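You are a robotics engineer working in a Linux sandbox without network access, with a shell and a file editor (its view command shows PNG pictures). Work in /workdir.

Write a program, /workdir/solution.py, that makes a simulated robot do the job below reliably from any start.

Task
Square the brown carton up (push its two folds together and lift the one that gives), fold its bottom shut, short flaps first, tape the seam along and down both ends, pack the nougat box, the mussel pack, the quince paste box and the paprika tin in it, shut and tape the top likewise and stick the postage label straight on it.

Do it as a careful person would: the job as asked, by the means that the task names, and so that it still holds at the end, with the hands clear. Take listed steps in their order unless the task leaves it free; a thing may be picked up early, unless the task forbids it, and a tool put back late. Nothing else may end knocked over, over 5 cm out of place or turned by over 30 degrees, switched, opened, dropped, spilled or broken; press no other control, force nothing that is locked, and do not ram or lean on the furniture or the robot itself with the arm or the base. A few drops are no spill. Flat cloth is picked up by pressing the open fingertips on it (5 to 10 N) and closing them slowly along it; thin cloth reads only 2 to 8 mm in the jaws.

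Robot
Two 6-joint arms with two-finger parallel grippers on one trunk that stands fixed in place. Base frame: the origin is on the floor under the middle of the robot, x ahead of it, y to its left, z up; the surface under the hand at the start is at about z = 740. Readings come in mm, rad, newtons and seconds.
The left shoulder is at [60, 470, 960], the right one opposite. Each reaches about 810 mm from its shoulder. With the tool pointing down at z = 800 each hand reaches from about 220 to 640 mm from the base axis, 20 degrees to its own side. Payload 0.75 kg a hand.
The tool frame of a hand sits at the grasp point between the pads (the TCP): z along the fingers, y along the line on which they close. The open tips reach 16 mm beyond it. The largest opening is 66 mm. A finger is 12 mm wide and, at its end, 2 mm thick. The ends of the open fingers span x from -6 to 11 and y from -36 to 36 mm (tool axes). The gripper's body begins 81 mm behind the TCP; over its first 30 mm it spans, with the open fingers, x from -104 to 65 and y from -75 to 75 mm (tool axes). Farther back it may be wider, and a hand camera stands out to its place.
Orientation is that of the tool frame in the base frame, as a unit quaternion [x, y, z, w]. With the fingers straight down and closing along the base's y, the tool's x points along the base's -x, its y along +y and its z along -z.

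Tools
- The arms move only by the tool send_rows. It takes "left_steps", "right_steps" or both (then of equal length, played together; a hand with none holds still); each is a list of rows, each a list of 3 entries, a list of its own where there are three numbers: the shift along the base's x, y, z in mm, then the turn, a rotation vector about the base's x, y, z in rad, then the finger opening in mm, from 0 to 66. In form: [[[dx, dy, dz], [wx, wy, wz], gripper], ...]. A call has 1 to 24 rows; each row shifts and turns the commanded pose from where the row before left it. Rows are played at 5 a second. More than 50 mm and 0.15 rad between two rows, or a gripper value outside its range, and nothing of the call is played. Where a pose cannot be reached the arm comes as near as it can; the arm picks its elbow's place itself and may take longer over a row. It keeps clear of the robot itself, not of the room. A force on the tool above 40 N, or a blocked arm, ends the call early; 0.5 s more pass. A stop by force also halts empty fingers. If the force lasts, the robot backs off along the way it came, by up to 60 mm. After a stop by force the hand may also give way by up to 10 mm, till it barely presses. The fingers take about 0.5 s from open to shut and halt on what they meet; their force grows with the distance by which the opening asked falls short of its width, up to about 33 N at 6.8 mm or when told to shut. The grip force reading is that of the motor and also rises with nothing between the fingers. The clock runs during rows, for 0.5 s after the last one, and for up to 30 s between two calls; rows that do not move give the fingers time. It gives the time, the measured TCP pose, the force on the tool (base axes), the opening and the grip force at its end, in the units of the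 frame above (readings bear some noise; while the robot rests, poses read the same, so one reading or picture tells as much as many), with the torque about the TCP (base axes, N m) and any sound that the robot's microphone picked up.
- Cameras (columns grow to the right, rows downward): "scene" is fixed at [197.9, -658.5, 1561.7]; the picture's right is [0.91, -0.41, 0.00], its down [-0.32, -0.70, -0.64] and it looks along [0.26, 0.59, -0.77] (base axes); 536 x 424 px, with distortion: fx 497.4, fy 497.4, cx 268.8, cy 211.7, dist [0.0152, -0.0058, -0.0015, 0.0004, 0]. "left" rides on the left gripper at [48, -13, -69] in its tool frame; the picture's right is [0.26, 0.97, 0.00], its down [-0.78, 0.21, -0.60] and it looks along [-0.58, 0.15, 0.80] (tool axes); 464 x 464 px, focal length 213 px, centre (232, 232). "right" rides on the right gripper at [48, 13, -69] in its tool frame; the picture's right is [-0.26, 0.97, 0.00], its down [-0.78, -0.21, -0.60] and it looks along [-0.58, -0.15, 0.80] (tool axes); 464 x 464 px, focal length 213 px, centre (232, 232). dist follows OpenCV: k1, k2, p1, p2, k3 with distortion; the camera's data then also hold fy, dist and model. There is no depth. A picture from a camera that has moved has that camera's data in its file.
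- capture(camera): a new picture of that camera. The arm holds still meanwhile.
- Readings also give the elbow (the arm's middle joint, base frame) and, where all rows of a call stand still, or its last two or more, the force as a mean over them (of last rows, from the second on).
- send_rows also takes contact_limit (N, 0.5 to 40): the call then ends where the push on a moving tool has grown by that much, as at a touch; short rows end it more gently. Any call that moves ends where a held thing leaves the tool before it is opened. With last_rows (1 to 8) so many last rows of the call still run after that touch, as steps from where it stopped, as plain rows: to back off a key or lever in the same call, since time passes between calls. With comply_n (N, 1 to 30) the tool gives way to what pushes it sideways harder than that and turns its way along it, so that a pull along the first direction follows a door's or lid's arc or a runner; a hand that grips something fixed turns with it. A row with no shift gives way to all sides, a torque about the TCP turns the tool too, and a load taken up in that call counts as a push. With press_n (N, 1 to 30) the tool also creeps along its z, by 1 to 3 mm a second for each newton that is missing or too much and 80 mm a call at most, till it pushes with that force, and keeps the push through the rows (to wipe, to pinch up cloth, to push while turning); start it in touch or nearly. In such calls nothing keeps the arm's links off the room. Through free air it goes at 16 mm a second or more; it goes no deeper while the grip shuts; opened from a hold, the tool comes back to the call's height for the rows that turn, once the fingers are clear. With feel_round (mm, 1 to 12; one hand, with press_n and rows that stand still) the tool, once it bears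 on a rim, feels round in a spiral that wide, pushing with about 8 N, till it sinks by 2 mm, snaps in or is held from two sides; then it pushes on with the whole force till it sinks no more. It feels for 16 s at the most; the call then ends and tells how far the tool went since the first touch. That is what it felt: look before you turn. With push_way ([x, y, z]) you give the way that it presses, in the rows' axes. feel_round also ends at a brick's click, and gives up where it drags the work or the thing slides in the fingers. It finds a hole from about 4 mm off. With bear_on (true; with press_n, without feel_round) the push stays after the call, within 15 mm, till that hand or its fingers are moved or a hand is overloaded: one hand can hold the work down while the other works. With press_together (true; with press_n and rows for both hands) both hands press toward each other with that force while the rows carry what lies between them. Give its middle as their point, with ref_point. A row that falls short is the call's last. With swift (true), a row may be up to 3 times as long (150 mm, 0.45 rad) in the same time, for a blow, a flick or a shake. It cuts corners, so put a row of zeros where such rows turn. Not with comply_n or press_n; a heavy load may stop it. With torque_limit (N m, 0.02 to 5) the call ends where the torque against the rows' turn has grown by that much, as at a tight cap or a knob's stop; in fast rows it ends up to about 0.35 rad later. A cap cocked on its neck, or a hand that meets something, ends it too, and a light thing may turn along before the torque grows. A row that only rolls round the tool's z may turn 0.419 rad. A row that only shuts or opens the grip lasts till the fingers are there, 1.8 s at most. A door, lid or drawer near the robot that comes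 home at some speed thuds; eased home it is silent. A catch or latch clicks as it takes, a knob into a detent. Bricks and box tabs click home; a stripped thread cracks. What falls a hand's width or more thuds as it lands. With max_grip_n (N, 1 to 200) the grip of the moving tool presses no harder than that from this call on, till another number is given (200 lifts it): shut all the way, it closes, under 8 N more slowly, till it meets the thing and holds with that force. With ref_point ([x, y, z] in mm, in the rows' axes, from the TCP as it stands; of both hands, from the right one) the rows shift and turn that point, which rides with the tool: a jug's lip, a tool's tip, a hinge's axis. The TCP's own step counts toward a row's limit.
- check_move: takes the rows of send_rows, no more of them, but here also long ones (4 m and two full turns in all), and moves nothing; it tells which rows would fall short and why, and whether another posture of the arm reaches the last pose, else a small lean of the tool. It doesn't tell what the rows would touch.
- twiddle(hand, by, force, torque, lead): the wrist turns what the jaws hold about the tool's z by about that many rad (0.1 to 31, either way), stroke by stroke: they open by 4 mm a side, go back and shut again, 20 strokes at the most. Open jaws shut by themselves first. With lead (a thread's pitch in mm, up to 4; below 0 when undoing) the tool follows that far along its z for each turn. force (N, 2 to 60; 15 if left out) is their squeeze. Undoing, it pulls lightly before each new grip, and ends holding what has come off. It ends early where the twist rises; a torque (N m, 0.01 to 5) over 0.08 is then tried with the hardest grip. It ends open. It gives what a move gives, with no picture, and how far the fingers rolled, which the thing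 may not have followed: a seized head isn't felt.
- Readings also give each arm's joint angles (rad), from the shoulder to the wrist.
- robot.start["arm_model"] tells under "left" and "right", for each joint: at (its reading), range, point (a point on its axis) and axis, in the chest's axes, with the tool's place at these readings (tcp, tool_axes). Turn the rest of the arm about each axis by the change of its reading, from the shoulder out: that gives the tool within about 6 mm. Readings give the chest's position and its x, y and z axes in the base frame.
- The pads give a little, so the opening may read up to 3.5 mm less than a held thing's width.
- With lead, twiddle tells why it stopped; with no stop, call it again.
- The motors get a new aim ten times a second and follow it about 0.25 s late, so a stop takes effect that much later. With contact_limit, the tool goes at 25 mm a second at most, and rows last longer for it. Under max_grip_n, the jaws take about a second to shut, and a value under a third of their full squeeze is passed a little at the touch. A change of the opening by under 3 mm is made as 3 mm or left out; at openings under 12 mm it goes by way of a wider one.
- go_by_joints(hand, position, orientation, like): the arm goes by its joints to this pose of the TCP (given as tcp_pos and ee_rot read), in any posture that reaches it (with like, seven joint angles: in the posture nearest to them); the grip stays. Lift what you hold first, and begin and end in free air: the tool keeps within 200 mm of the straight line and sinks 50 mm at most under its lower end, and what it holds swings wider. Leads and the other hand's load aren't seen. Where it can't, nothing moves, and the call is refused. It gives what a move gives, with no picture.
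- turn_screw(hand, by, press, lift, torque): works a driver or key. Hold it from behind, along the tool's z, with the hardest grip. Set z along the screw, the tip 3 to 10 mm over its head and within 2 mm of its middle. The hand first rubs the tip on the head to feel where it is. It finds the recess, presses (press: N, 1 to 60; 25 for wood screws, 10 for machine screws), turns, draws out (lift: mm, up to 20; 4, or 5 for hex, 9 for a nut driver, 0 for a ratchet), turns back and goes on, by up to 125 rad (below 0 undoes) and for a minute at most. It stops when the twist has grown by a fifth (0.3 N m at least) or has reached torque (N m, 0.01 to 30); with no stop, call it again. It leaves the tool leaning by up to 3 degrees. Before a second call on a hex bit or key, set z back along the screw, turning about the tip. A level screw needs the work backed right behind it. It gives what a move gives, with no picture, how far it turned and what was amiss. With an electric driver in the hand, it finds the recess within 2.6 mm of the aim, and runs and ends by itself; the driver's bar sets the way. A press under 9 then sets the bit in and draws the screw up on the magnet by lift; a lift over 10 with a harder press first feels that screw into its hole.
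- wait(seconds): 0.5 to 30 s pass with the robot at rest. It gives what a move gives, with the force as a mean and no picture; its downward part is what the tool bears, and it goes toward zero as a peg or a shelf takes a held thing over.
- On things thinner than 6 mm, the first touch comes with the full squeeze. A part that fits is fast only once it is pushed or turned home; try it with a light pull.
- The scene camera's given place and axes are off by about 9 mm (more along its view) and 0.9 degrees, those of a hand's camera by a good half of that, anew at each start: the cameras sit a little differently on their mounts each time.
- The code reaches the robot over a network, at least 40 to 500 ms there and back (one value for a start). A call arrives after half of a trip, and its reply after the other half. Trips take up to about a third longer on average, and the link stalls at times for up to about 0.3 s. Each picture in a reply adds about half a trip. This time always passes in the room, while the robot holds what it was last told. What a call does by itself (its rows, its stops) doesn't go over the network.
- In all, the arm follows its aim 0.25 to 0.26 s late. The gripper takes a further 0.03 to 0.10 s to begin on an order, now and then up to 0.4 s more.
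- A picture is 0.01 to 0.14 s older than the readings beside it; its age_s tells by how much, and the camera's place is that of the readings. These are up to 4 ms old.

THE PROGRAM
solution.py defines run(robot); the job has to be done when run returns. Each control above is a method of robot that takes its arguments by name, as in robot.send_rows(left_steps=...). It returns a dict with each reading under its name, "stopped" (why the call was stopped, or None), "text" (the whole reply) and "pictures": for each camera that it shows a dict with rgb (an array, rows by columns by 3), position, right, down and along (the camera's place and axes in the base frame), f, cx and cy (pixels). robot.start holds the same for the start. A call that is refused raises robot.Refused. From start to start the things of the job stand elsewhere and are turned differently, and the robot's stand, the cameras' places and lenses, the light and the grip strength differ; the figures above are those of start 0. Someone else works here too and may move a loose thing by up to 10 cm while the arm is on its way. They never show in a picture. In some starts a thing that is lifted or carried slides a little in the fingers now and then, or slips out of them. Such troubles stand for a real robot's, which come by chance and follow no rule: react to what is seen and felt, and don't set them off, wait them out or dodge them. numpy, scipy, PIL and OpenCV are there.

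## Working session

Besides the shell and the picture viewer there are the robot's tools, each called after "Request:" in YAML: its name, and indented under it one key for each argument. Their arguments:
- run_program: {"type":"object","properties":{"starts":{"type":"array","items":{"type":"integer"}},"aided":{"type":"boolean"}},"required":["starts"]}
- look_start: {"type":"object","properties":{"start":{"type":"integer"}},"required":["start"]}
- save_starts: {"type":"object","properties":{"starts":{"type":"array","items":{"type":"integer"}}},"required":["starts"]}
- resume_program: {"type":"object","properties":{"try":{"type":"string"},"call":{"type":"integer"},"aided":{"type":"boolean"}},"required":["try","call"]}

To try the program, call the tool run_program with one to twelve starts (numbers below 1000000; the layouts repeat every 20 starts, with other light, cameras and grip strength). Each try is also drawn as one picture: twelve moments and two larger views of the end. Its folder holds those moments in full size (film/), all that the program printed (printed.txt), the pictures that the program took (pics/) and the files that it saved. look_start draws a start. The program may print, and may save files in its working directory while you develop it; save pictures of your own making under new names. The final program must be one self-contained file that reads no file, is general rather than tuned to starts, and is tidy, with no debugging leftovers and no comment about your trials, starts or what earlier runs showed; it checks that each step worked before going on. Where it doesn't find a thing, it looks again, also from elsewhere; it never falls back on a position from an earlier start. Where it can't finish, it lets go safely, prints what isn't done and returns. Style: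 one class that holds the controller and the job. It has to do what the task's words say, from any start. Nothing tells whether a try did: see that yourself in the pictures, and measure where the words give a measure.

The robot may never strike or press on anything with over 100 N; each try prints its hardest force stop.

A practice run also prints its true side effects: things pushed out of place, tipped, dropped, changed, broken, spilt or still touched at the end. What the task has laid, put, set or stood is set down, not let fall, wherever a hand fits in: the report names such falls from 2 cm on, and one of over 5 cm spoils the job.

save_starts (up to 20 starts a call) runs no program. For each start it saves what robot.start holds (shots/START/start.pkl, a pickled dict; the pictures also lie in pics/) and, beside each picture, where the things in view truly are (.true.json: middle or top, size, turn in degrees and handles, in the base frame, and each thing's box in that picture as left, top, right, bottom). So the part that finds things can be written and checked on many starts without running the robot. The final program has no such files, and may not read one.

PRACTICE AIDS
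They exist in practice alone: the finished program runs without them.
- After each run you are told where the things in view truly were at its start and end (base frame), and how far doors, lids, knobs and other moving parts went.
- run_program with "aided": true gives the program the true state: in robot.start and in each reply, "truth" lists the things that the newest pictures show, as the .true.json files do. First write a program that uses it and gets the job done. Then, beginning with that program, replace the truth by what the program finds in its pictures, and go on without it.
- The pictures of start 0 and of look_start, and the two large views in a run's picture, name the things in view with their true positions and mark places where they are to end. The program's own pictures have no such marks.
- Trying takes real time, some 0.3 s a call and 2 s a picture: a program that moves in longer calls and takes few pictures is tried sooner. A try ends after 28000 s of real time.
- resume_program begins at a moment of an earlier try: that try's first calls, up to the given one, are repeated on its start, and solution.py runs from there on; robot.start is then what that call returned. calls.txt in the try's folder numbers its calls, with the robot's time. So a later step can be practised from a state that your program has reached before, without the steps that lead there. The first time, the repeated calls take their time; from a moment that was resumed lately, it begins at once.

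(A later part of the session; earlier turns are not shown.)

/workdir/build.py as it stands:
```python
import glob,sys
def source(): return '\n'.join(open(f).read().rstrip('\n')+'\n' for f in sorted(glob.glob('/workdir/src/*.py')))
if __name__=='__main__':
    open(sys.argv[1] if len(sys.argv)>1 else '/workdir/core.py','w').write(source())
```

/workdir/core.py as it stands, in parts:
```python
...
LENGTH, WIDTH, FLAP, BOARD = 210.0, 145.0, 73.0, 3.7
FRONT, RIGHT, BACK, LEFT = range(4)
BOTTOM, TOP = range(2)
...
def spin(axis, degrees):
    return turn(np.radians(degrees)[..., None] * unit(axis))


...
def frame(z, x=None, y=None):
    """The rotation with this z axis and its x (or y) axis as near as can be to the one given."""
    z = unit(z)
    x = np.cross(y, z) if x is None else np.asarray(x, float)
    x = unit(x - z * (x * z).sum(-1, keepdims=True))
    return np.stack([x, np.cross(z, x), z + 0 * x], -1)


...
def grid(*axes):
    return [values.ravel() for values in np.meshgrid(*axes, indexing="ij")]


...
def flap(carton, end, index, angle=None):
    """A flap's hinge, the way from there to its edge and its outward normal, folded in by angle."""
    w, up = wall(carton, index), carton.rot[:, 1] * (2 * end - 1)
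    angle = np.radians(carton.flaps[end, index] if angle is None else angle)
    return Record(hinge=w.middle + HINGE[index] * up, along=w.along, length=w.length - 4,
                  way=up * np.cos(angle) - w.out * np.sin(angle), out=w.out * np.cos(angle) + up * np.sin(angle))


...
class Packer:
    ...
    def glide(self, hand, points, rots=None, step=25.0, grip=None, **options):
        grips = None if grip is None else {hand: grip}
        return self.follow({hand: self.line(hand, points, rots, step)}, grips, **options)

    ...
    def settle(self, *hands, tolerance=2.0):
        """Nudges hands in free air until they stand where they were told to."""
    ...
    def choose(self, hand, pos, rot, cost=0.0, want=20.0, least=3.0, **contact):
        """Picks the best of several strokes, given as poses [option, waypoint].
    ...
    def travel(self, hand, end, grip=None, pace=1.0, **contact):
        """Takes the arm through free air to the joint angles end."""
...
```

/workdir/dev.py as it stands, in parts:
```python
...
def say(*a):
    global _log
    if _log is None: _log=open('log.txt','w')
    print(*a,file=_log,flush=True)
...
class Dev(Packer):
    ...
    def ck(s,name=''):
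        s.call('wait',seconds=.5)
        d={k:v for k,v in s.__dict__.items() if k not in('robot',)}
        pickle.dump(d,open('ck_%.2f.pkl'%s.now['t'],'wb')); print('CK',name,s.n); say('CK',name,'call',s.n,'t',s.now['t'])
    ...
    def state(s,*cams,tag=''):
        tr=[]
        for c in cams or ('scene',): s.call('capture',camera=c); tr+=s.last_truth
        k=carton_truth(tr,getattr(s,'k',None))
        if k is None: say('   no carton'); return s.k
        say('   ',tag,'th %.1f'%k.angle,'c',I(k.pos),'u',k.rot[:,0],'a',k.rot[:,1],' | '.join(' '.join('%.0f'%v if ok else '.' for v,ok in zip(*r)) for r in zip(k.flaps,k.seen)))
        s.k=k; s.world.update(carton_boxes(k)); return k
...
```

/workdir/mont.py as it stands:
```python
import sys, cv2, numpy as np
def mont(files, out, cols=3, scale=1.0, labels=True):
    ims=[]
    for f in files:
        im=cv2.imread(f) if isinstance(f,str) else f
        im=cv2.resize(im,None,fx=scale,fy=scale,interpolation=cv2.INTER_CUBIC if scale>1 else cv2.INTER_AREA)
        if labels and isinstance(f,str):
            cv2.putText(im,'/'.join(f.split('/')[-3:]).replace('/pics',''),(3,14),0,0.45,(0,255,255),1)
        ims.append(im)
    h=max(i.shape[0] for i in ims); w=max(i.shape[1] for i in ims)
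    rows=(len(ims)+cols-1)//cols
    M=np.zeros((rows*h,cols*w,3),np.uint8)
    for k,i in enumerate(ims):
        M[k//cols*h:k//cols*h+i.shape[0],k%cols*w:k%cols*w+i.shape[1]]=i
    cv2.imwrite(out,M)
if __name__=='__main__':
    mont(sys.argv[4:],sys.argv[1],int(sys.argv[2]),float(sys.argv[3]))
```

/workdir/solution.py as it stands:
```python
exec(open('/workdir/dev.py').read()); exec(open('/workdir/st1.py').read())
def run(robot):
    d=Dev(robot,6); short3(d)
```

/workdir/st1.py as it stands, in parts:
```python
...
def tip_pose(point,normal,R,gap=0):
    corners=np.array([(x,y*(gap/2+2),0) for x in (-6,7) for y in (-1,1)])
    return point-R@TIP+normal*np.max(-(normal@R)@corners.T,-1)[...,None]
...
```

```bash
cd /workdir && cat src/20_motion.py; cat fake.py; cat last.sh
```

```text
class Packer:
    """The arms' controller, the eyes and the job."""

    def __init__(self, robot):
        self.robot = robot
        self.now = robot.start
        self.rng = np.random.default_rng(0)
        self.offset = {h: np.zeros(6) for h in SIDE}
        self.grip = {h: OPEN for h in SIDE}
        self.load = {h: np.zeros((0, 4)) for h in SIDE}
        self.aim, self.slip, self.trim, self.sent = {}, {}, {}, {}
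        for hand in SIDE:
            self.restart(hand)
        self.world = {"table": box((600, 0, TABLE - 50), (2000, 2400, 100)),
                      "stand": box((0, 0, 730), (350, 1400, 200))}
        self.setup()

    # ------------------------------------------------------------------ readings

    def call(self, name, **arguments):
        reply = getattr(self.robot, name)(**arguments)
        if "t" in reply:
            self.now = reply
        return reply

    def reading(self, hand):
        """The joint angles as read, freed of their noise by the steadier reading of the tool's pose."""
        rough = np.delete(np.array(self.now[hand + "_joint angles"], float), 2)
        fine = inverse(hand, *self.read_pose(hand), rough[4] < 0)
        return fine if np.abs(fine - rough).max() < 0.02 else rough

    def read_pose(self, hand):
        return (np.array(self.now[hand + "_tcp_pos"], float),
                Rotation.from_quat(self.now[hand + "_ee_rot"]).as_matrix())

    def joints(self, hand):
        return self.reading(hand) + self.offset[hand]

    def pose(self, hand):
        """Where the tool is."""
        return forward(hand, self.joints(hand))

    def goal(self, hand):
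        """Where the tool was last told to be."""
        return forward(hand, self.aim[hand] + self.offset[hand])

    def force(self, hand):
        return np.array(self.now[hand + "_force"], float)

    def gap(self, hand):
        return self.now[hand + "_finger_gap"]

    def restart(self, hand):
        """Takes the arm to be told to stay where it is, as it is after a stop."""
        self.aim[hand] = self.reading(hand)
        self.slip[hand], self.trim[hand] = np.zeros(6), np.zeros(6)
        self.sent[hand] = forward(hand, self.aim[hand] - joint_drag(hand, self.aim[hand])[0])

    # ------------------------------------------------------------------ moving

    def command(self, hand, q):
        """Aims at true joint angles q and gives the angles to command for them."""
        aim = q - self.offset[hand]
        step = aim - self.aim[hand]
        sag, friction = joint_drag(hand, aim)
        self.slip[hand] = np.clip(self.slip[hand] + step / 0.001, -1, 1)
        self.trim[hand] = self.trim[hand] * np.exp(-np.abs(step) / 0.25)
        self.aim[hand] = aim
        return aim - sag + self.slip[hand] * friction + self.trim[hand]

    def follow(self, paths, grips=None, **options):
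        """Plays joint paths (one row each entry) of one or both hands; tells whether they ran out."""
        self.grip.update(grips or {})
        rows = {hand: [] for hand in paths}
        for i in range(max(map(len, paths.values()))):
            poses = {h: forward(h, self.command(h, path[min(i, len(path) - 1)])) for h, path in paths.items()}
            size = max(max(norm(pos - self.sent[h][0]) / 49, norm(rotvec(rot @ self.sent[h][1].T)) / 0.147)
                       for h, (pos, rot) in poses.items())
            for hand, pose in poses.items():
                for pos, rot in zip(*between(self.sent[hand], pose, int(size) + 1)):
                    shift = np.round(pos - self.sent[hand][0], 1)
                    swing = np.round(rotvec(rot @ self.sent[hand][1].T), 3)
                    self.sent[hand] = self.sent[hand][0] + shift, turn(swing) @ self.sent[hand][1]
                    rows[hand].append([shift.tolist(), swing.tolist(), float(self.grip[hand])])
        for first in range(0, len(rows[hand]), 24):
            reply = self.call("send_rows", **{h + "_steps": r[first:first + 24] for h, r in rows.items()}, **options)
            short = [h for h in paths if any(key.startswith(h + " hand out of reach") for key in reply)]
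            if reply["stopped"] or short:
                for hand in SIDE if reply["stopped"] else paths:
                    self.restart(hand)
                return False
        return True

    def solve(self, hand, pos, rot):
        """The joint path for a row of tool poses, in the wrist's present posture."""
        path = inverse(hand, np.asarray(pos, float), rot, self.aim[hand][4] + self.offset[hand][4] < 0)
        if np.isnan(path).any():
            raise RuntimeError(f"the {hand} hand cannot reach")
        return path

    def line(self, hand, points, rots=None, step=25.0, swing=0.1):
        """The joint path along straight lines through TCP points (with rotations, if it turns)."""
        last = self.goal(hand)
        points = np.reshape(points, (-1, 3))
        rots = np.broadcast_to(last[1] if rots is None else rots, (len(points), 3, 3))
        parts = []
        for pose in zip(points, rots):
            count = max(norm(pose[0] - last[0]) / step, norm(rotvec(pose[1] @ last[1].T)) / swing, 1)
            parts.append(self.solve(hand, *between(last, pose, int(np.ceil(count - 1e-6)))))
            last = pose
        return np.concatenate(parts)

    def glide(self, hand, points, rots=None, step=25.0, grip=None, **options):
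        grips = None if grip is None else {hand: grip}
        return self.follow({hand: self.line(hand, points, rots, step)}, grips, **options)

    def shift(self, hand, by, **options):
        return self.glide(hand, self.goal(hand)[0] + by, **options)

    def together(self, poses, count, grips=None, **options):
        """Moves both hands along straight lines in the same count of rows."""
        return self.follow({h: self.solve(h, *between(self.goal(h), pose, count)) for h, pose in poses.items()},
                           grips, **options)

    def set_grip(self, hand, opening, rows=3, **options):
        return self.follow({hand: [self.aim[hand] + self.offset[hand]] * rows}, {hand: opening}, **options)

    def settle(self, *hands, tolerance=2.0):
        """Nudges hands in free air until they stand where they were told to."""
        for _ in range(3):
            paths = {}
            for hand in hands:
                if norm(self.pose(hand)[0] - self.goal(hand)[0]) > tolerance:
                    error = self.reading(hand) - self.aim[hand]
                    error = np.where(np.abs(error) > vec(1.5, 1.5, 2, 4, 4, 6) / 1000, np.clip(error, -0.04, 0.04), 0)
                    way = np.where(error == 0, self.slip[hand], -np.sign(error))
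                    # A joint that must turn back is led short, so that it does not overshoot.
                    short = 0.2 * (way - self.slip[hand]) * joint_drag(hand, self.aim[hand])[1]
                    self.trim[hand], self.slip[hand] = self.trim[hand] - error - short, way
                    paths[hand] = [self.aim[hand] + self.offset[hand]] * 2
            if not paths:
                return
            self.follow(paths)

    # ------------------------------------------------------------------ planning

    def balls(self, hand, q, opening=None):
        """Centres and radii of balls that fill the arm, and how many of them (the first) may touch things."""
        fingers, body = hand_balls(hand, self.grip[hand] if opening is None else opening)
        local = np.vstack([self.load[hand], fingers, body])
        elbow, wrist, pos, rot = links(hand, q)
        part = np.linspace(0, 0.85, 6)[:, None]
        centres = np.concatenate([pos[..., None, :] + local[:, :3] @ np.swapaxes(rot, -1, -2),
                                  elbow[..., None, :] + part * (wrist - elbow)[..., None, :]], -2)
        return centres, np.r_[local[:, 3], np.full(6, 38.0)], len(local) - len(body)

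    def clearance(self, hand, q, opening=None, touch=(), ignore=(), other=None):
        """How far the arm stays from everything at each of the joint vectors q.

        The fingers and what they hold may meet the things named in touch. The other arm is taken
        to stand at the joint angles other, or where it is.
        """
        centres, radii, soft = self.balls(hand, q, opening)
        lowest, highest = centres.reshape(-1, 3).min(0) - 100, centres.reshape(-1, 3).max(0) + 100
        room = np.full(q.shape[:-1], 60.0)
        for name, b in self.world.items():
            span = np.abs(b.rot) @ b.half
            if name.startswith(tuple(ignore)) or (b.centre + span < lowest).any() or (b.centre - span > highest).any():
                continue
            first = soft if name.startswith(tuple(touch)) else 0
            room = np.minimum(room, (box_distance(b, centres[..., first:, :]) - radii[first:]).min(-1))
        if "arm" not in ignore:
            theirs, their_radii, _ = self.balls(OTHER[hand], self.joints(OTHER[hand]) if other is None else other)
            near = ((theirs > lowest - 40) & (theirs < highest + 40)).all(-1)
            if near.any():
                theirs = theirs[near]
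                square = (centres ** 2).sum(-1)[..., None] - 2 * centres @ theirs.T + (theirs ** 2).sum(-1)
                apart = np.sqrt(np.maximum(square, 0)) - radii[:, None] - their_radii[near]
                room = np.minimum(room, apart.min((-1, -2)) - 10)
        return room

    def choose(self, hand, pos, rot, cost=0.0, want=20.0, least=3.0, **contact):
        """Picks the best of several strokes, given as poses [option, waypoint].

        Gives a record with the option's index, its joint angles and its score (lower is better),
        or None if the arm can do none of them with the least clearance.
        """
        pos, rot = np.broadcast_arrays(np.asarray(pos, float)[..., None], rot)
        pos = pos[..., 0]
        count = len(pos)
        q = np.concatenate([inverse(hand, pos, rot, flipped) for flipped in (False, True)])
        read = q - self.offset[hand]
        slack = np.minimum(read - LOW, HIGH - read).min((-1, -2))
        slack = np.minimum(slack, q[..., 2].min(-1) - ELBOW_BEND - 0.38)
        slack = np.minimum(slack, np.abs(read[..., 4]).min(-1) - 0.15)
        jump = np.abs(np.diff(q, axis=1)).max((-1, -2), initial=0)
        score = (np.tile(cost + np.zeros(count), 2) + 10 * np.maximum(0.3 - slack, 0)
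                 + 0.3 * np.abs(q[:, 0] - self.joints(hand)) @ JOINT_COST)
        order = [i for i in np.argsort(score) if slack[i] > 0.05 and jump[i] < 1.2]
        best = None
        for first in range(0, len(order), 24):
            some = np.array(order[first:first + 24])
            if best and score[some[0]] > best.score:
                break
            room = self.clearance(hand, q[some], **contact).min(-1)
            total = np.where(room > least, score[some] + 0.4 * np.maximum(want - room, 0), np.inf)
            k = np.argmin(total)
            if total[k] < (best.score if best else np.inf):
                index = some[k] % count
                best = Record(index=index, q=q[some[k]], score=total[k], room=room[k], pos=pos[index], rot=rot[index])
        return best

    def route(self, hand, start, end, **contact):
        """Joint waypoints from start to end that keep clear of everything."""
        ends = np.array([start, end])
        end_points = forward(hand, ends)[0]
        end_room = np.minimum(self.clearance(hand, ends, **contact), 20) - 3

        def clear(q):
            away = norm(forward(hand, q)[0][:, None] - end_points) + 60 * norm((q[:, None] - ends)[..., 3:])
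            return self.clearance(hand, q, **contact) > np.minimum(end_room + 0.2 * away, 25).min(-1)

        def passable(a, b):
            return clear(np.linspace(a, b, int(np.abs(b - a) @ JOINT_COST / 0.07) + 3)).all()

        if passable(start, end):
            return [end]
        nodes = [start, end]
        for q in ends:
            pos, rot = forward(hand, q)
            ways = [Z, -rot[:, 2], unit(Z - rot[:, 2] + 1e-6), unit(shoulder(hand) + 400 * Z - pos)]
            lifted = pos + np.array([way * far for way in ways for far in (40, 90, 160, 250)])
            nodes += list(inverse(hand, lifted, np.broadcast_to(rot, (len(lifted), 3, 3)), q[4] < 0))
        nodes = np.array([q for q in nodes if not np.isnan(q).any()])
        for spread in (0.15, 0.3, 0.5):
            a, b = (nodes[self.rng.integers(len(nodes), size=90)] for _ in range(2))
            mixed = a + self.rng.random((90, 1)) * (b - a) + self.rng.normal(0, spread, (90, 6))
            mixed[:, 1] -= self.rng.random(90) * 2 * spread
            extra = np.vstack([nodes[2:], mixed])
            read = extra - self.offset[hand]
            extra = extra[((read > LOW + 0.08) & (read < HIGH - 0.08)).all(-1) & (extra[:, 2] > 0.4)]
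            nodes = np.vstack([ends, extra[clear(extra)]])
            length = norm((nodes[:, None] - nodes) * JOINT_COST) + 0.15
            length[0, 1] = length[1, 0] = np.inf
            passed = set()
            for _ in range(150):
                far, before = dijkstra(length + 0.15 * length ** 2, indices=1, return_predecessors=True)
                if np.isinf(far[0]):
                    break
                chain = [0]
                while chain[-1] != 1:
                    chain.append(before[chain[-1]])
                for i, j in zip(chain, chain[1:]):
                    if (i, j) not in passed and not passable(nodes[i], nodes[j]):
                        length[i, j] = length[j, i] = np.inf
                        break
                    passed.add((i, j))
                else:
                    return list(nodes[chain[1:]])
        raise RuntimeError(f"no clear way for the {hand} arm")

    def by_joints(self, hand, q, depth=0):
        """One straight move in joint space, for where rows would meet the wrist's singularity."""
        before = self.aim[hand], self.slip[hand], self.trim[hand]
        command = self.command(hand, q)
        pos, rot = forward(hand, command)
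        try:
            reply = self.call("go_by_joints", hand=hand, position=pos.tolist(), like=np.insert(command, 2, 0).tolist(),
                              orientation=Rotation.from_matrix(rot).as_quat().tolist())
        except self.robot.Refused:
            self.aim[hand], self.slip[hand], self.trim[hand] = before
            middle = (self.aim[hand] + self.offset[hand] + q) / 2
            if abs(middle[4]) < 0.15:
                middle[4] = np.copysign(0.15, middle[4])
            return depth < 3 and self.by_joints(hand, middle, depth + 1) and self.by_joints(hand, q, depth + 1)
        self.sent[hand] = pos, rot
        if reply["stopped"]:
            for h in SIDE:
                self.restart(h)
        return not reply["stopped"]

    def travel(self, hand, end, grip=None, pace=1.0, **contact):
        """Takes the arm through free air to the joint angles end."""
        if grip is not None:
            contact["opening"] = max(grip, self.grip[hand])
            if grip != self.grip[hand] and self.clearance(hand, self.joints(hand), **contact) < 5:
                contact["opening"] = self.grip[hand]
                self.travel(hand, end, None, pace, **contact)
                self.set_grip(hand, grip)
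                return
        grips = None if grip is None else {hand: grip}
        for _ in range(3):
            last, path, fine = self.aim[hand] + self.offset[hand], [], True
            for q in self.route(hand, last, end, **contact):
                wrist = vec(last[4], q[4]) - self.offset[hand][4]
                if wrist[0] * wrist[1] < 0 or np.abs(wrist).min() < 0.14:
                    fine = fine and (not path or self.follow({hand: path}, grips)) and self.by_joints(hand, q)
                    path = []
                else:
                    pos, rot = forward(hand, np.linspace(last, q, 11))
                    rows = max(norm(np.diff(pos, axis=0)).max() * 10 / 45, np.abs(q - last).max() / 0.16,
                               norm(rotvec(rot[1:] @ np.swapaxes(rot[:-1], 1, 2))).max() * 10 / 0.135)
                    path += list(np.linspace(last, q, int(rows / pace) + 2)[1:])
                last = q
            if fine and self.follow({hand: path + [end]}, grips):
                if np.abs(self.joints(hand) - end).max() < 0.1:
                    return
                self.restart(hand)
        raise RuntimeError(f"the {hand} arm was stopped on its way")

# offline dry run of solution.py from a checkpoint, with an ideal robot
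import sys,pickle,glob,numpy as np
exec(open('/workdir/solution.py').read())
ck=sorted(glob.glob('/workdir/runs/%s*/ck_*.pkl'%sys.argv[1]),key=lambda f:float(f.split('ck_')[1][:-4]))[int(sys.argv[2]) if len(sys.argv)>2 else -1]
class Fake:
    class Refused(Exception): pass
    def __init__(s): s.start=pickle.load(open(ck,'rb'))['now']
def call(s,name,**kw):
    s.n+=1; r=dict(s.now); r['stopped']=None
    for h in SIDE:
        p,R=forward(h,s.aim[h]); r[h+'_tcp_pos']=p.tolist(); r[h+'_ee_rot']=Rotation.from_matrix(R).as_quat().tolist(); r[h+'_joint angles']=np.insert(s.aim[h],2,0).tolist()
    s.now=r; return r
Dev.call=call; Dev.state=lambda s,*a,**k:s.k; Dev.ck=lambda s,n='':None
_log=sys.stdout
run(Fake())
#!/bin/bash
# usage: last.sh [cols scale glob]  -> prints log of newest run, montage of its pictures in v/a.png
R=${R:-$(ls -d /workdir/runs/*/ | sort | tail -1)}; echo $R; grep -v '^\[{' $R/log.txt | cut -c1-${W:-170} | tail -${N:-80}
cd $R/pics; F=$(ls ${3:-*.png} | grep -v ^000_ | tail -${M:-12}); [ -n "$F" ] && python3 /workdir/mont.py /workdir/v/a.png ${1:-4} ${2:-0.8} $F
```

Request:
resume_program:
  try: "runs/048_start6"
  call: 136
  aided: true

```text
start 6: the program ran to its end; ended at 202 s after 40 calls; force stops 0; side effects: none; picture: runs/049_start6/film.png
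truly, at the start (base frame, mm): brown carton middle [431.0, -128.0, 742.0], turned -90.0 degrees; nougat box middle [572.0, 200.0, 759.0], turned 87.0 degrees; brown carton inside top [388.0, -128.0, 816.0], turned -90.0 degrees; mussel pack middle [486.0, 193.0, 762.0], turned 82.0 degrees; quince paste box middle [398.0, 326.0, 766.0], turned 81.0 degrees; paprika tin middle [518.0, 315.0, 781.0], turned 91.0 degrees; postage label middle [372.0, 203.0, 823.0], turned 85.0 degrees; label feeder middle [346.0, 206.0, 785.0], turned 85.0 degrees; brown carton left bottom flap middle [349.0, -95.0, 748.0], turned to 0.0 degrees (shut 90.0, open 0.0); brown carton front bottom flap middle [345.0, -128.0, 742.0], turned to 0.0 degrees (shut 90.0, open 0.0); brown carton left wall middle [431.0, -95.0, 748.0], turned to 2.0 degrees (shut 90.0, open 0.0); parcel board middle [451.0, 246.0, 744.0], turned 85.0 degrees; brown carton left top flap middle [512.0, -95.0, 748.0], turned to 0.0 degrees (shut 90.0, open 0.0); brown carton back bottom flap middle [346.0, -273.0, 751.0], turned to 0.0 degrees (shut 90.0, open 0.0); brown carton front top flap middle [516.0, -128.0, 742.0], turned to 0.0 degrees (shut 90.0, open 0.0); brown carton back wall middle [431.0, -273.0, 751.0], turned to 178.0 degrees (shut 90.0, open 0.0)
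truly, at the end (base frame, mm): brown carton middle [384.0, -78.0, 861.0], turned -177.0 degrees; nougat box middle [572.0, 200.0, 759.0], turned 87.0 degrees; brown carton inside top [387.0, -152.0, 904.0], turned -177.0 degrees; mussel pack middle [486.0, 193.0, 762.0], turned 82.0 degrees; quince paste box middle [398.0, 326.0, 766.0], turned 81.0 degrees; paprika tin middle [518.0, 315.0, 781.0], turned 91.0 degrees; postage label middle [372.0, 203.0, 823.0], turned 85.0 degrees; brown carton left bottom flap middle [476.0, -147.0, 942.0], turned to 13.9 degrees (shut 90.0, open 0.0); brown carton front bottom flap middle [384.0, -77.0, 947.0], turned to -1.5 degrees (shut 90.0, open 0.0); brown carton back bottom flap middle [373.0, -228.0, 947.0], turned to -2.0 degrees (shut 90.0, open 0.0); brown carton left wall middle [485.0, -147.0, 861.0], turned to 82.9 degrees (shut 90.0, open 0.0); brown carton right bottom flap middle [286.0, -158.0, 940.0], turned to 22.2 degrees (shut 90.0, open 0.0); brown carton back wall middle [373.0, -226.0, 861.0], turned to 97.1 degrees (shut 90.0, open 0.0); label feeder middle [346.0, 206.0, 785.0], turned 85.0 degrees; brown carton left top flap middle [486.0, -147.0, 780.0], turned to -1.3 degrees (shut 90.0, open 0.0); brown carton right wall middle [272.0, -158.0, 861.0], turned to 82.9 degrees (shut 90.0, open 0.0)
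truly, parts that move: brown carton left bottom flap turns from 90 (shut) to 0 (open) degrees: 0 at the start, -0.8 to 45.8 on the way, 13.9 at the end; brown carton front bottom flap turns from 90 (shut) to 0 (open) degrees: 0 at the start, -7 to 0 on the way, -1.5 at the end; brown carton left wall turns from 90 (shut) to 0 (open) degrees: 2 at the start, 2 to 83.4 on the way, 82.9 at the end; brown carton left top flap turns from 90 (shut) to 0 (open) degrees: 0 at the start, -1.3 to 0 on the way, -1.3 at the end; brown carton back bottom flap turns from 90 (shut) to 0 (open) degrees: 0 at the start, -9.1 to 1.5 on the way, -2 at the end; brown carton front top flap turns from 90 (shut) to 0 (open) degrees: 0 at the start, 0 to 3.3 on the way, 1.3 at the end; brown carton back wall turns from 90 (shut) to 0 (open) degrees: 178 at the start, 96.6 to 178 on the way, 97.1 at the end; brown carton right bottom flap turns from 90 (shut) to 0 (open) degrees: 0 at the start, -0.2 to 47.2 on the way, 22.2 at the end
CK placed 146
CK one 161
CK two 176
```

```bash
cd /workdir && ./last.sh 4 0.8
```

```text
/workdir/runs/049_start6/
loaded /workdir/runs/048_start6/ck_156.00.pkl
     th 79.7 c 415 -81 861 u [-0.89 -0.46  0.  ] a [ 0. -0. -1.] -1 18 -2 -1 | . . . .
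     th 79.7 c 383 -151 861 u [-1.  0. -0.] a [ 0. -0. -1.] -1 18 -1 -1 | . . 0 .
CK placed call 146 t 169.0
pinch -20 0 0 room 11
[148]  r 298 -133 965 e -0 1 0 F 2 1 4 gap 30.4
[149]  r 298 -133 964 e -0 0 -1 F 2 2 6 gap 2.4
[150]  r 325 -138 949 e -1 1 2 F -12 -7 1 gap 2.4
     th 80.0 c 382 -152 862 u [-1. -0.  0.] a [-0.    0.01 -1.  ] -1 47 -8 -1 | 1 -1 . .
[152]  r 330 -138 942 e -2 2 9 F 10 8 6 gap 14.3
     th 83.4 c 389 -154 861 u [-1.  0.  0.] a [-0.  0. -1.] -1 45 -3 -1 | 1 -1 . .
[154]  r 339 -141 925 e -0 0 2 F 12 9 0 gap 30.4
     th 80.7 c 417 -158 861 u [-1.    0.02  0.  ] a [-0. -0. -1.] -1 24 -2 -1 | 1 -1 1 .
[156]  r 346 -142 916 e -2 1 4 F 8 8 4 gap 47.9
     th 80.6 c 424 -158 861 u [-1.    0.02  0.  ] a [-0. -0. -1.] -1 22 -2 -1 | 1 -1 1 .
[158]  r 356 -145 973 e 1 -1 1 F -1 0 -6 gap 47.6
    free th 80.5 c 425 -159 861 u [-1.    0.02  0.  ] a [-0.  0. -1.] -1 22 -2 -1 | . -1 . .
CK one call 161 t 185.5
pinch 20 15 180 room 10
[163]  r 536 -142 968 e -0 -1 1 F 3 1 5 gap 29.4
[164]  r 536 -142 967 e 0 -1 0 F -6 -5 2 gap 2.4
[165]  r 489 -132 948 e -0 0 1 F 2 0 6 gap 2.8
     th 80.1 c 423 -156 862 u [-1.    0.01 -0.01] a [ 0.01 -0.   -1.  ] -7 22 -2 46 | 2 . . -1
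[167]  r 487 -132 937 e 4 -1 8 F -3 -5 6 gap 14.7
     th 82.7 c 413 -154 861 u [-1.   -0.01 -0.  ] a [ 0.  0. -1.] -3 22 -2 40 | 1 . . -1
[169]  r 477 -131 912 e 0 -1 -0 F -8 -8 -1 gap 29.7
     th 82.8 c 382 -151 861 u [-1.   -0.04 -0.  ] a [ 0. -0. -1.] -2 22 -2 23 | 1 . 1 -1
[171]  r 472 -128 906 e 4 0 12 F -8 -7 8 gap 48.3
     th 82.8 c 385 -151 864 u [-1.   -0.04  0.02] a [-0.02  0.   -1.  ] -2 22 -2 15 | 1 . 1 -1
[173]  r 459 -128 954 e -1 -1 -1 F 1 0 -7 gap 47.9
    free th 82.9 c 378 -152 861 u [-1.   -0.05 -0.  ] a [ 0. -0. -1.] -2 22 -2 14 | . . . -1
CK two call 176 t 202.1
```

View /workdir/v/a.png

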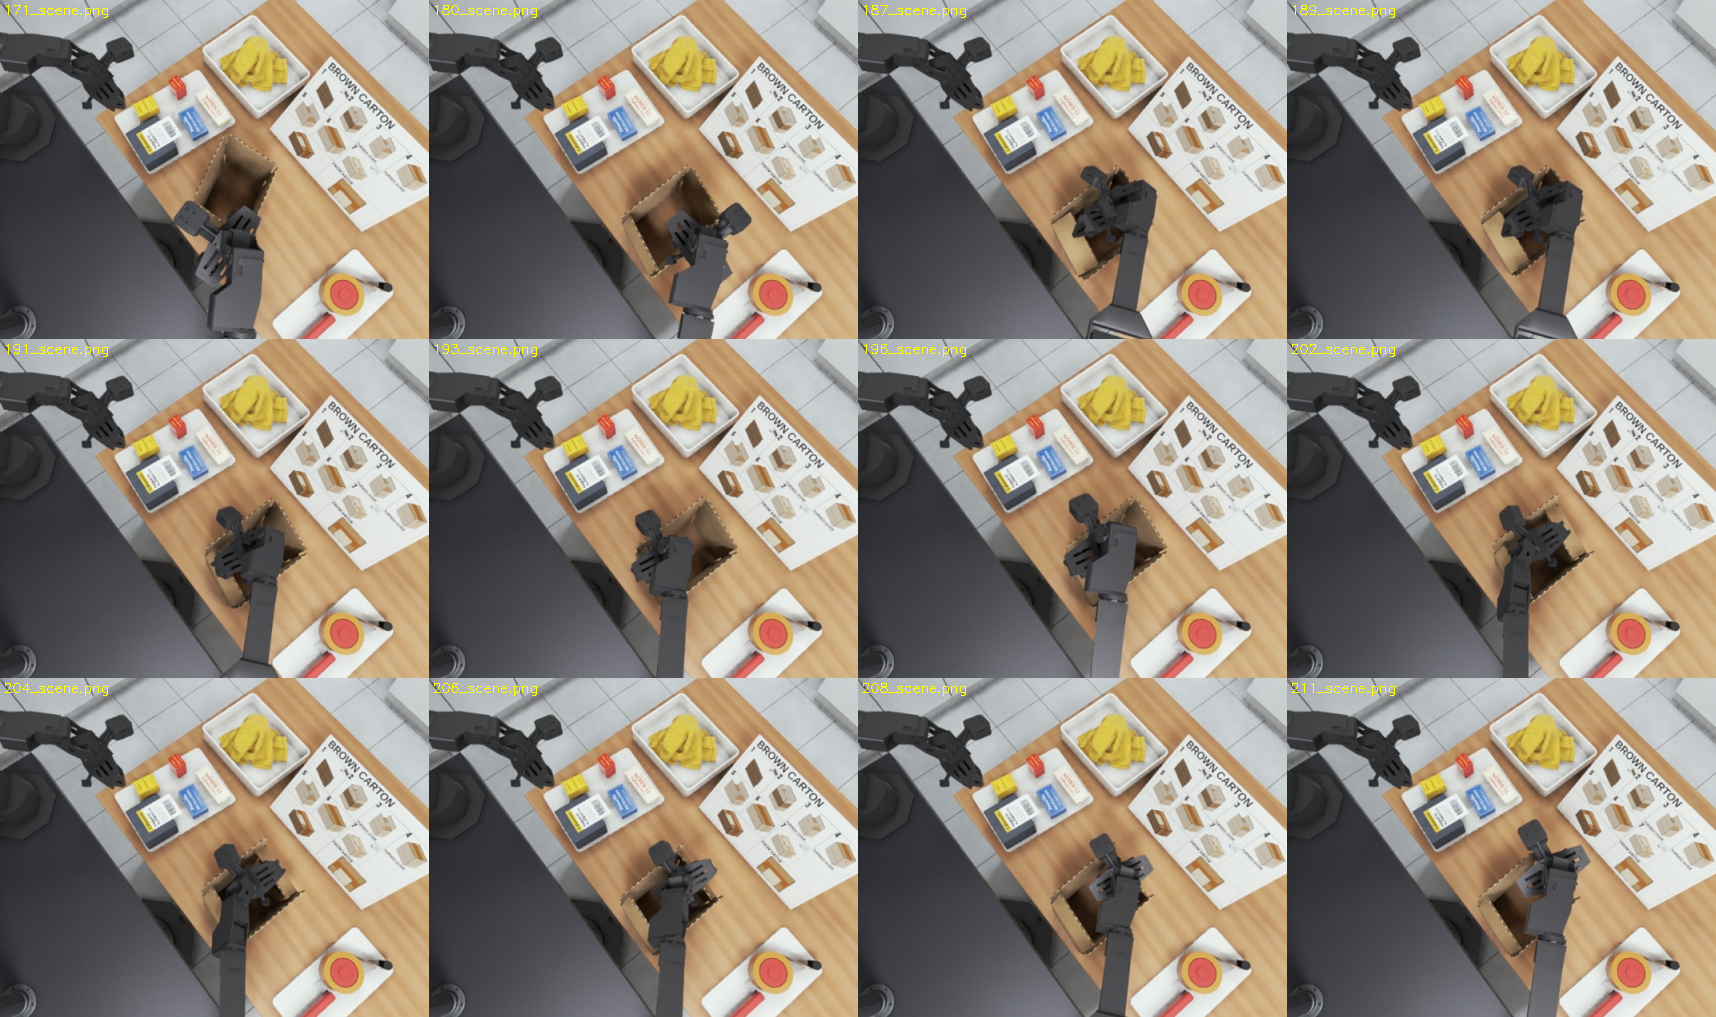

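```bash
cd /workdir && cat >> st1.py <<'EOF'
def sweep_plan(d,h,k,end,i,to=100,a0=None,s=22,sides=(-15,0,15),least=-8):
    a0=k.flaps[end,i] if a0 is None else a0; f0=flap(k,end,i,0); axis=np.cross(f0.way,-f0.out)
    o,g,ro,t=grid(sides,[-30,-15,0,15,30],[0,90,180,270],[42])
    base=frame(-f0.way*np.cos(np.radians(g))[:,None]+f0.along*np.sin(np.radians(g))[:,None],y=f0.out)@spin(Z,ro)
    P,R=[],[]
    half=np.where(ro%180==0,2+s*.37,7+s*.42)[:,None]; tiph=np.where(ro%180==0,2,7)[:,None]
    for a,dz,do in ((a0,45,6),(a0,10,6),(max(a0+10,12),-8,0),(max(a0+20,30),-8,0),(48,-6,0),(60,-4,0)):
        f=flap(k,end,i,a); Rr=spin(axis,t)@base; n=spin(axis,t)@f0.out
        E=f.hinge+FLAP*f.way+BOARD*f.out+o[:,None]*f.along+dz*f0.way+do*f0.out
        P.append(E+n*half-Rr[...,2]*(16-s)); R.append(Rr)
    for a,tt in ((70,30),(80,15),(90,5),(to,0)):
        f=flap(k,end,i,a); Rr=spin(axis,tt)@base
        E=f.hinge+(FLAP-s)*f.way+BOARD*f.out+o[:,None]*f.along-3*f0.way
        P.append(E+(spin(axis,tt)@f0.out)*tiph-Rr[...,2]*16); R.append(Rr)
    P.append(flap(k,end,i,75).hinge+50*-f0.out+o[:,None]*f0.along+f0.way*40-Rr[...,2]*16);R.append(Rr)
    P.append(P[-1]+50*f0.way);R.append(Rr)
    b=d.choose(h,np.stack(P,1),np.stack(R,1),cost=np.abs(g)/20+np.abs(o)/30,opening=0,ignore=(f'carton flap {end}{i}',),touch=('carton wall',),want=12,least=least)
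    say('sweep',o[b.index],g[b.index],ro[b.index],'room %.0f'%b.room); return b
def sweep(d,h,k,end,i,to=100,watch=True,**kw):
    b=sweep_plan(d,h,k,end,i,to,**kw); d.verbose=False
    d.travel(h,b.q[0],grip=0); d.glide(h,b.pos[1]); d.settle(h); d.verbose=True
    for js in ([2],[3],[4,5],[6,7],[8,9]):
        d.glide(h,b.pos[js],b.rot[js],step=8)
        if watch: d.state()
    d.verbose=False; d.glide(h,b.pos[10:],b.rot[10:],step=12); return d.state(tag='free')
def short4(d):
    k=d.state(); k=sweep(d,'right',k,BOTTOM,RIGHT,to=100); d.ck('one')
    k=sweep(d,'right',k,BOTTOM,LEFT,to=125); d.ck('two')
EOF
cat > solution.py <<'EOF'
exec(open('/workdir/dev.py').read()); exec(open('/workdir/st1.py').read())
def run(robot):
    d=Dev(robot,6); short4(d)
EOF
python3 fake.py 049 2>&1 | grep -v '^\[' | tail; grep -n wait runs/049_start6/calls.txt | tail -3
```

```text
loaded /workdir/runs/049_start6/ck_202.10.pkl
sweep 0 0 180 room 18
sweep 0 0 180 room 6
146:146 169.0 s wait
161:161 185.5 s wait
176:176 202.1 s wait
```

Request:
resume_program:
  try: "runs/049_start6"
  call: 176
  aided: true

```text
start 6: the program ran to its end; ended at 241 s after 33 calls; force stops 0; side effects: none; picture: runs/050_start6/film.png
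truly, at the start (base frame, mm): brown carton middle [431.0, -128.0, 742.0], turned -90.0 degrees; nougat box middle [572.0, 200.0, 759.0], turned 87.0 degrees; brown carton inside top [388.0, -128.0, 816.0], turned -90.0 degrees; mussel pack middle [486.0, 193.0, 762.0], turned 82.0 degrees; quince paste box middle [398.0, 326.0, 766.0], turned 81.0 degrees; paprika tin middle [518.0, 315.0, 781.0], turned 91.0 degrees; postage label middle [372.0, 203.0, 823.0], turned 85.0 degrees; label feeder middle [346.0, 206.0, 785.0], turned 85.0 degrees; brown carton left bottom flap middle [349.0, -95.0, 748.0], turned to 0.0 degrees (shut 90.0, open 0.0); brown carton front bottom flap middle [345.0, -128.0, 742.0], turned to 0.0 degrees (shut 90.0, open 0.0); brown carton left wall middle [431.0, -95.0, 748.0], turned to 2.0 degrees (shut 90.0, open 0.0); parcel board middle [451.0, 246.0, 744.0], turned 85.0 degrees; brown carton left top flap middle [512.0, -95.0, 748.0], turned to 0.0 degrees (shut 90.0, open 0.0); brown carton back bottom flap middle [346.0, -273.0, 751.0], turned to 0.0 degrees (shut 90.0, open 0.0); brown carton front top flap middle [516.0, -128.0, 742.0], turned to 0.0 degrees (shut 90.0, open 0.0); brown carton back wall middle [431.0, -273.0, 751.0], turned to 178.0 degrees (shut 90.0, open 0.0)
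truly, at the end (base frame, mm): brown carton middle [394.0, -78.0, 861.0], turned -179.0 degrees; nougat box middle [572.0, 200.0, 759.0], turned 87.0 degrees; brown carton inside top [395.0, -152.0, 904.0], turned -179.0 degrees; mussel pack middle [486.0, 193.0, 762.0], turned 82.0 degrees; quince paste box middle [398.0, 326.0, 766.0], turned 81.0 degrees; paprika tin middle [518.0, 315.0, 781.0], turned 91.0 degrees; postage label middle [372.0, 203.0, 823.0], turned 85.0 degrees; brown carton left bottom flap middle [465.0, -149.0, 921.0], turned to 65.0 degrees (shut 90.0, open 0.0); brown carton front bottom flap middle [394.0, -77.0, 947.0], turned to -1.5 degrees (shut 90.0, open 0.0); brown carton back bottom flap middle [390.0, -228.0, 947.0], turned to -2.0 degrees (shut 90.0, open 0.0); brown carton right bottom flap middle [312.0, -155.0, 931.0], turned to 46.5 degrees (shut 90.0, open 0.0); brown carton left wall middle [499.0, -150.0, 861.0], turned to 87.2 degrees (shut 90.0, open 0.0); brown carton back wall middle [390.0, -227.0, 861.0], turned to 92.8 degrees (shut 90.0, open 0.0); brown carton right wall middle [285.0, -155.0, 861.0], turned to 87.2 degrees (shut 90.0, open 0.0); label feeder middle [346.0, 206.0, 785.0], turned 85.0 degrees; brown carton left top flap middle [499.0, -150.0, 780.0], turned to -1.3 degrees (shut 90.0, open 0.0)
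truly, parts that move: brown carton left bottom flap turns from 90 (shut) to 0 (open) degrees: 0 at the start, -0.8 to 127.4 on the way, 65 at the end; brown carton front bottom flap turns from 90 (shut) to 0 (open) degrees: 0 at the start, -7 to 0 on the way, -1.5 at the end; brown carton left wall turns from 90 (shut) to 0 (open) degrees: 2 at the start, 2 to 87.4 on the way, 87.2 at the end; brown carton left top flap turns from 90 (shut) to 0 (open) degrees: 0 at the start, -1.3 to 0 on the way, -1.3 at the end; brown carton back bottom flap turns from 90 (shut) to 0 (open) degrees: 0 at the start, -7.5 to 0 on the way, -2 at the end; brown carton front top flap turns from 90 (shut) to 0 (open) degrees: 0 at the start, 0 to 1.5 on the way, 1 at the end; brown carton back wall turns from 90 (shut) to 0 (open) degrees: 178 at the start, 92.6 to 178 on the way, 92.8 at the end; brown carton right bottom flap turns from 90 (shut) to 0 (open) degrees: 18.3 at the start, 18.3 to 93.8 on the way, 46.5 at the end
CK one 193
CK two 209
```

```bash
cd /workdir && M=8 ./last.sh 4 0.7
```

```text
/workdir/runs/050_start6/
loaded /workdir/runs/049_start6/ck_202.10.pkl
     th 82.9 c 378 -152 861 u [-1.   -0.05 -0.  ] a [ 0. -0. -1.] -2 22 -2 14 | . . . -1
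sweep 0 0 180 room 18
[181]  r 299 -160 967 e 1 -1 2 F -8 -9 4 gap 0.0
     th 82.9 c 379 -152 861 u [-1.   -0.05  0.  ] a [-0. -0. -1.] -2 36 -2 14 | . -1 1 .
[183]  r 307 -160 961 e -2 -0 4 F -10 -6 4 gap 0.0
     th 82.9 c 379 -152 861 u [-1.   -0.05  0.  ] a [-0. -0. -1.] -2 44 -3 14 | 1 -1 1 .
[185]  r 322 -159 948 e -1 2 4 F -12 -6 3 gap 0.0
     th 85.0 c 384 -153 861 u [-1.   -0.05  0.  ] a [-0.  0. -1.] -1 58 -3 14 | . -1 1 .
[187]  r 324 -160 940 e -1 2 8 F 8 8 6 gap 0.0
     th 86.4 c 387 -154 861 u [-1.   -0.04  0.  ] a [-0. -0. -1.] -1 67 -2 14 | . -1 1 .
[189]  r 324 -160 920 e 2 1 7 F 9 8 4 gap 0.0
     th 87.3 c 387 -154 861 u [-1.   -0.04  0.  ] a [-0.  0. -1.] -1 94 -2 14 | 0 -1 1 .
    free th 85.4 c 394 -155 861 u [-1.   -0.04  0.  ] a [-0. -0. -1.] -1 47 -2 14 | . -1 . .
CK one call 193 t 221.4
sweep 0 0 180 room -2
[197]  r 485 -149 976 e 1 1 7 F 9 9 4 gap 0.0
     th 85.4 c 394 -155 861 u [-1.   -0.04 -0.  ] a [ 0. -0. -1.] -1 46 -2 24 | . . . -1
[199]  r 474 -149 970 e 1 1 7 F 8 9 3 gap 0.0
     th 85.4 c 394 -155 861 u [-1.   -0.04 -0.  ] a [ 0.  0. -1.] -1 46 -2 34 | 0 . . -1
[201]  r 451 -149 952 e 2 -0 8 F 10 8 2 gap 0.0
     th 85.5 c 390 -155 861 u [-1.   -0.04 -0.  ] a [ 0.  0. -1.] -2 46 -2 54 | 1 . . -1
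[203]  r 450 -149 937 e 2 -0 6 F -9 -8 4 gap 0.0
     th 86.7 c 388 -153 861 u [-1.   -0.03 -0.  ] a [ 0.  0. -1.] -2 46 -2 72 | 1 . . -1
[205]  r 458 -148 897 e 1 0 4 F -13 -8 2 gap 0.0
     th 87.4 c 388 -152 861 u [-1.   -0.02 -0.  ] a [ 0. -0. -1.] -2 46 -2 127 | 1 . 0 -1
    free th 87.2 c 392 -152 861 u [-1.   -0.02 -0.  ] a [ 0. -0. -1.] -2 46 -2 65 | . . . -1
CK two call 209 t 241.2
```

```bash
cd /workdir && cat >> st1.py <<'EOF'
def long1(d):
    k=d.state(); k=sweep(d,'right',k,BOTTOM,FRONT,to=94,least=-15); d.ck('three')
EOF
cat > solution.py <<'EOF'
exec(open('/workdir/dev.py').read()); exec(open('/workdir/st1.py').read())
def run(robot):
    d=Dev(robot,6); long1(d)
EOF
python3 fake.py 050 2>&1 | grep -v '^\[' | tail; grep -n wait runs/050_start6/calls.txt | tail -3
```

```text
loaded /workdir/runs/050_start6/ck_241.20.pkl
sweep 0 0 90 room 1
176:176 202.1 s wait
193:193 221.4 s wait
209:209 241.2 s wait
```

Request:
resume_program:
  try: "runs/050_start6"
  call: 209
  aided: true

```text
start 6: the program ran to its end; ended at 262 s after 19 calls; force stops 0; side effects: none; picture: runs/051_start6/film.png
truly, at the start (base frame, mm): brown carton middle [431.0, -128.0, 742.0], turned -90.0 degrees; nougat box middle [572.0, 200.0, 759.0], turned 87.0 degrees; brown carton inside top [388.0, -128.0, 816.0], turned -90.0 degrees; mussel pack middle [486.0, 193.0, 762.0], turned 82.0 degrees; quince paste box middle [398.0, 326.0, 766.0], turned 81.0 degrees; paprika tin middle [518.0, 315.0, 781.0], turned 91.0 degrees; postage label middle [372.0, 203.0, 823.0], turned 85.0 degrees; label feeder middle [346.0, 206.0, 785.0], turned 85.0 degrees; brown carton left bottom flap middle [349.0, -95.0, 748.0], turned to 0.0 degrees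 (shut 90.0, open 0.0); brown carton front bottom flap middle [345.0, -128.0, 742.0], turned to 0.0 degrees (shut 90.0, open 0.0); brown carton left wall middle [431.0, -95.0, 748.0], turned to 2.0 degrees (shut 90.0, open 0.0); parcel board middle [451.0, 246.0, 744.0], turned 85.0 degrees; brown carton left top flap middle [512.0, -95.0, 748.0], turned to 0.0 degrees (shut 90.0, open 0.0); brown carton back bottom flap middle [346.0, -273.0, 751.0], turned to 0.0 degrees (shut 90.0, open 0.0); brown carton front top flap middle [516.0, -128.0, 742.0], turned to 0.0 degrees (shut 90.0, open 0.0); brown carton back wall middle [431.0, -273.0, 751.0], turned to 178.0 degrees (shut 90.0, open 0.0)
truly, at the end (base frame, mm): brown carton middle [390.0, -174.0, 861.0], turned -172.0 degrees; nougat box middle [572.0, 200.0, 759.0], turned 87.0 degrees; brown carton inside top [400.0, -248.0, 904.0], turned -172.0 degrees; mussel pack middle [486.0, 193.0, 762.0], turned 82.0 degrees; quince paste box middle [398.0, 326.0, 766.0], turned 81.0 degrees; paprika tin middle [518.0, 315.0, 781.0], turned 91.0 degrees; postage label middle [372.0, 203.0, 823.0], turned 85.0 degrees; brown carton front bottom flap middle [390.0, -175.0, 947.0], turned to 1.3 degrees (shut 90.0, open 0.0); brown carton left bottom flap middle [470.0, -237.0, 921.0], turned to 64.9 degrees (shut 90.0, open 0.0); brown carton right bottom flap middle [318.0, -260.0, 931.0], turned to 46.4 degrees (shut 90.0, open 0.0); brown carton back bottom flap middle [404.0, -324.0, 947.0], turned to -1.8 degrees (shut 90.0, open 0.0); brown carton left wall middle [503.0, -234.0, 861.0], turned to 87.6 degrees (shut 90.0, open 0.0); label feeder middle [346.0, 206.0, 785.0], turned 85.0 degrees; brown carton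 right wall middle [291.0, -263.0, 861.0], turned to 87.6 degrees (shut 90.0, open 0.0); brown carton front top flap middle [390.0, -174.0, 776.0], turned to -0.3 degrees (shut 90.0, open 0.0); brown carton back wall middle [404.0, -322.0, 861.0], turned to 92.4 degrees (shut 90.0, open 0.0)
truly, parts that move: brown carton left bottom flap turns from 90 (shut) to 0 (open) degrees: 0 at the start, 0 to 127.4 on the way, 64.9 at the end; brown carton front bottom flap turns from 90 (shut) to 0 (open) degrees: 0 at the start, -2 to 4.7 on the way, 1.3 at the end; brown carton left wall turns from 90 (shut) to 0 (open) degrees: 2 at the start, 2 to 89.1 on the way, 87.6 at the end; brown carton left top flap turns from 90 (shut) to 0 (open) degrees: 0 at the start, -1.3 to 0 on the way, -1.3 at the end; brown carton back bottom flap turns from 90 (shut) to 0 (open) degrees: 0 at the start, -3.4 to 0 on the way, -1.8 at the end; brown carton front top flap turns from 90 (shut) to 0 (open) degrees: 0 at the start, -11.2 to 1 on the way, -0.3 at the end; brown carton back wall turns from 90 (shut) to 0 (open) degrees: 178 at the start, 90.9 to 178 on the way, 92.4 at the end; brown carton right bottom flap turns from 90 (shut) to 0 (open) degrees: 22.2 at the start, 22.2 to 93.8 on the way, 46.4 at the end
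CK three 228
```

```bash
cd /workdir && M=8 ./last.sh 4 0.7
```

```text
/workdir/runs/051_start6/
loaded /workdir/runs/050_start6/ck_241.20.pkl
     th 87.2 c 392 -152 861 u [-1.   -0.02 -0.  ] a [ 0. -0. -1.] -2 46 -2 65 | . . . -1
sweep 0 0 90 room 1
[216]  r 393 -74 987 e -1 2 7 F 11 9 2 gap 0.0
     th 87.6 c 391 -154 861 u [-1.   -0.02 -0.  ] a [ 0.  0. -1.] 1 46 -2 65 | 0 . . -1
[218]  r 392 -93 987 e -2 4 13 F 7 9 8 gap 0.0
     th 89.1 c 392 -170 861 u [-1. -0. -0.] a [ 0.  0. -1.] 5 46 -2 65 | -3 . . -1
[220]  r 393 -114 986 e -2 11 34 F 6 9 20 gap 0.0
     th 89.1 c 392 -189 860 u [-1. -0.  0.] a [-0.    0.01 -1.  ] 5 46 -2 65 | -10 -1 . .
[222]  r 394 -113 983 e -1 14 47 F -15 -9 28 gap 0.0
     th 89.1 c 392 -191 859 u [-1. -0. -0.] a [ 0.    0.01 -1.  ] 5 46 -2 65 | -11 . . -1
[224]  r 395 -124 922 e -0 0 -1 F -10 -10 -2 gap 0.0
     th 87.6 c 397 -248 861 u [-0.99 -0.13 -0.  ] a [ 0. -0. -1.] 1 46 -2 65 | -0 . . -1
    free th 87.6 c 397 -248 861 u [-0.99 -0.13  0.  ] a [-0.  0. -1.] 1 46 -2 65 | -0 . . .
CK three call 228 t 262.3
```

```bash
cd /workdir && cat >> st1.py <<'EOF'
def sweep_plan(d,h,k,end,i,to=100,a0=None,s=22,sides=(-15,0,15),least=-8):
    sg=np.sign(to); a0=sg*(k.flaps[end,i] if a0 is None else a0); to=abs(to)
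    def fl(a): f=flap(k,end,i,sg*a); f.face=f.hinge+BOARD*f.out*(sg>0); f.out=f.out*sg; return f
    f0=fl(0); axis=np.cross(f0.way,-f0.out)
    o,g,ro,t=grid(sides,[-30,-15,0,15,30],[0,90,180,270],[42])
    base=frame(-f0.way*np.cos(np.radians(g))[:,None]+f0.along*np.sin(np.radians(g))[:,None],y=f0.out)@spin(Z,ro)
    P,R=[],[]
    half=np.where(ro%180==0,2+s*.37,7+s*.42)[:,None]; tiph=np.where(ro%180==0,2,7)[:,None]
    for a,dz,do in ((a0,45,6),(a0,10,6),(max(a0+10,12),-8,0),(max(a0+20,30),-8,0),(max(a0+25,48),-6,0),(max(a0+25,60),-4,0)):
        f=fl(a); Rr=spin(axis,t)@base; n=spin(axis,t)@f0.out
        E=f.face+FLAP*f.way+o[:,None]*f.along+dz*f0.way+do*f0.out
        P.append(E+n*half-Rr[...,2]*(16-s)); R.append(Rr)
    for a,tt in ((75,30),(90,15),((90+to)/2,5),(to,0)):
        f=fl(a); Rr=spin(axis,tt)@base
        E=f.face+(FLAP-s)*f.way+o[:,None]*f.along-3*f0.way
        P.append(E+(spin(axis,tt)@f0.out)*tiph*(a<120)-Rr[...,2]*16); R.append(Rr)
    P.append(f0.hinge+50*-f0.out+o[:,None]*f0.along+f0.way*40-Rr[...,2]*16);R.append(Rr)
    P.append(P[-1]+50*f0.way);R.append(Rr)
    b=d.choose(h,np.stack(P,1),np.stack(R,1),cost=np.abs(g)/20+np.abs(o)/30,opening=0,ignore=(f'carton flap {end}{i}',),touch=('carton wall',),want=12,least=least)
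    say('sweep',o[b.index],g[b.index],ro[b.index],'room %.0f'%b.room); return b
def hold(d,k,end,tilt=58,inside=72,roll=1):
    f=flap(k,end,BACK,0); z=-f.way*np.cos(np.radians(tilt))-f.out*np.sin(np.radians(tilt)); R=frame(z,x=-roll*f.way)
    tip=f.hinge-inside*f.out; p=tip_pose(tip,f.way,R,66)
    b=d.choose('right',np.array([[p+100*f.way,p]]),R,ignore=('carton',)); say(b.q,b.room)
    d.verbose=False; d.travel('right',b.q[0],grip=66); d.glide('right',p+60*f.way); d.settle('right'); d.verbose=True
    for dz in (40,20,0,-10): d.glide('right',p+dz*f.way,step=8); d.state('scene','right')
def long2(d):
    k=d.state(); k=sweep(d,'right',k,BOTTOM,RIGHT,to=150,watch=False,least=-20); k=sweep(d,'right',k,BOTTOM,BACK,to=-125,least=-15); d.ck('out')
    hold(d,k,BOTTOM); d.ck('hold')
EOF
cat > solution.py <<'EOF'
exec(open('/workdir/dev.py').read()); exec(open('/workdir/st1.py').read())
def run(robot):
    d=Dev(robot,6); long2(d)
EOF
python3 fake.py 050 2>&1 | grep -v '^\[' | tail
```

```text
loaded /workdir/runs/050_start6/ck_241.20.pkl
sweep -15 -15 0 room -4
sweep 0 0 270 room 20
 [ 0.38  0.27  2.05  1.34  0.95 -2.14]] 60.0
```

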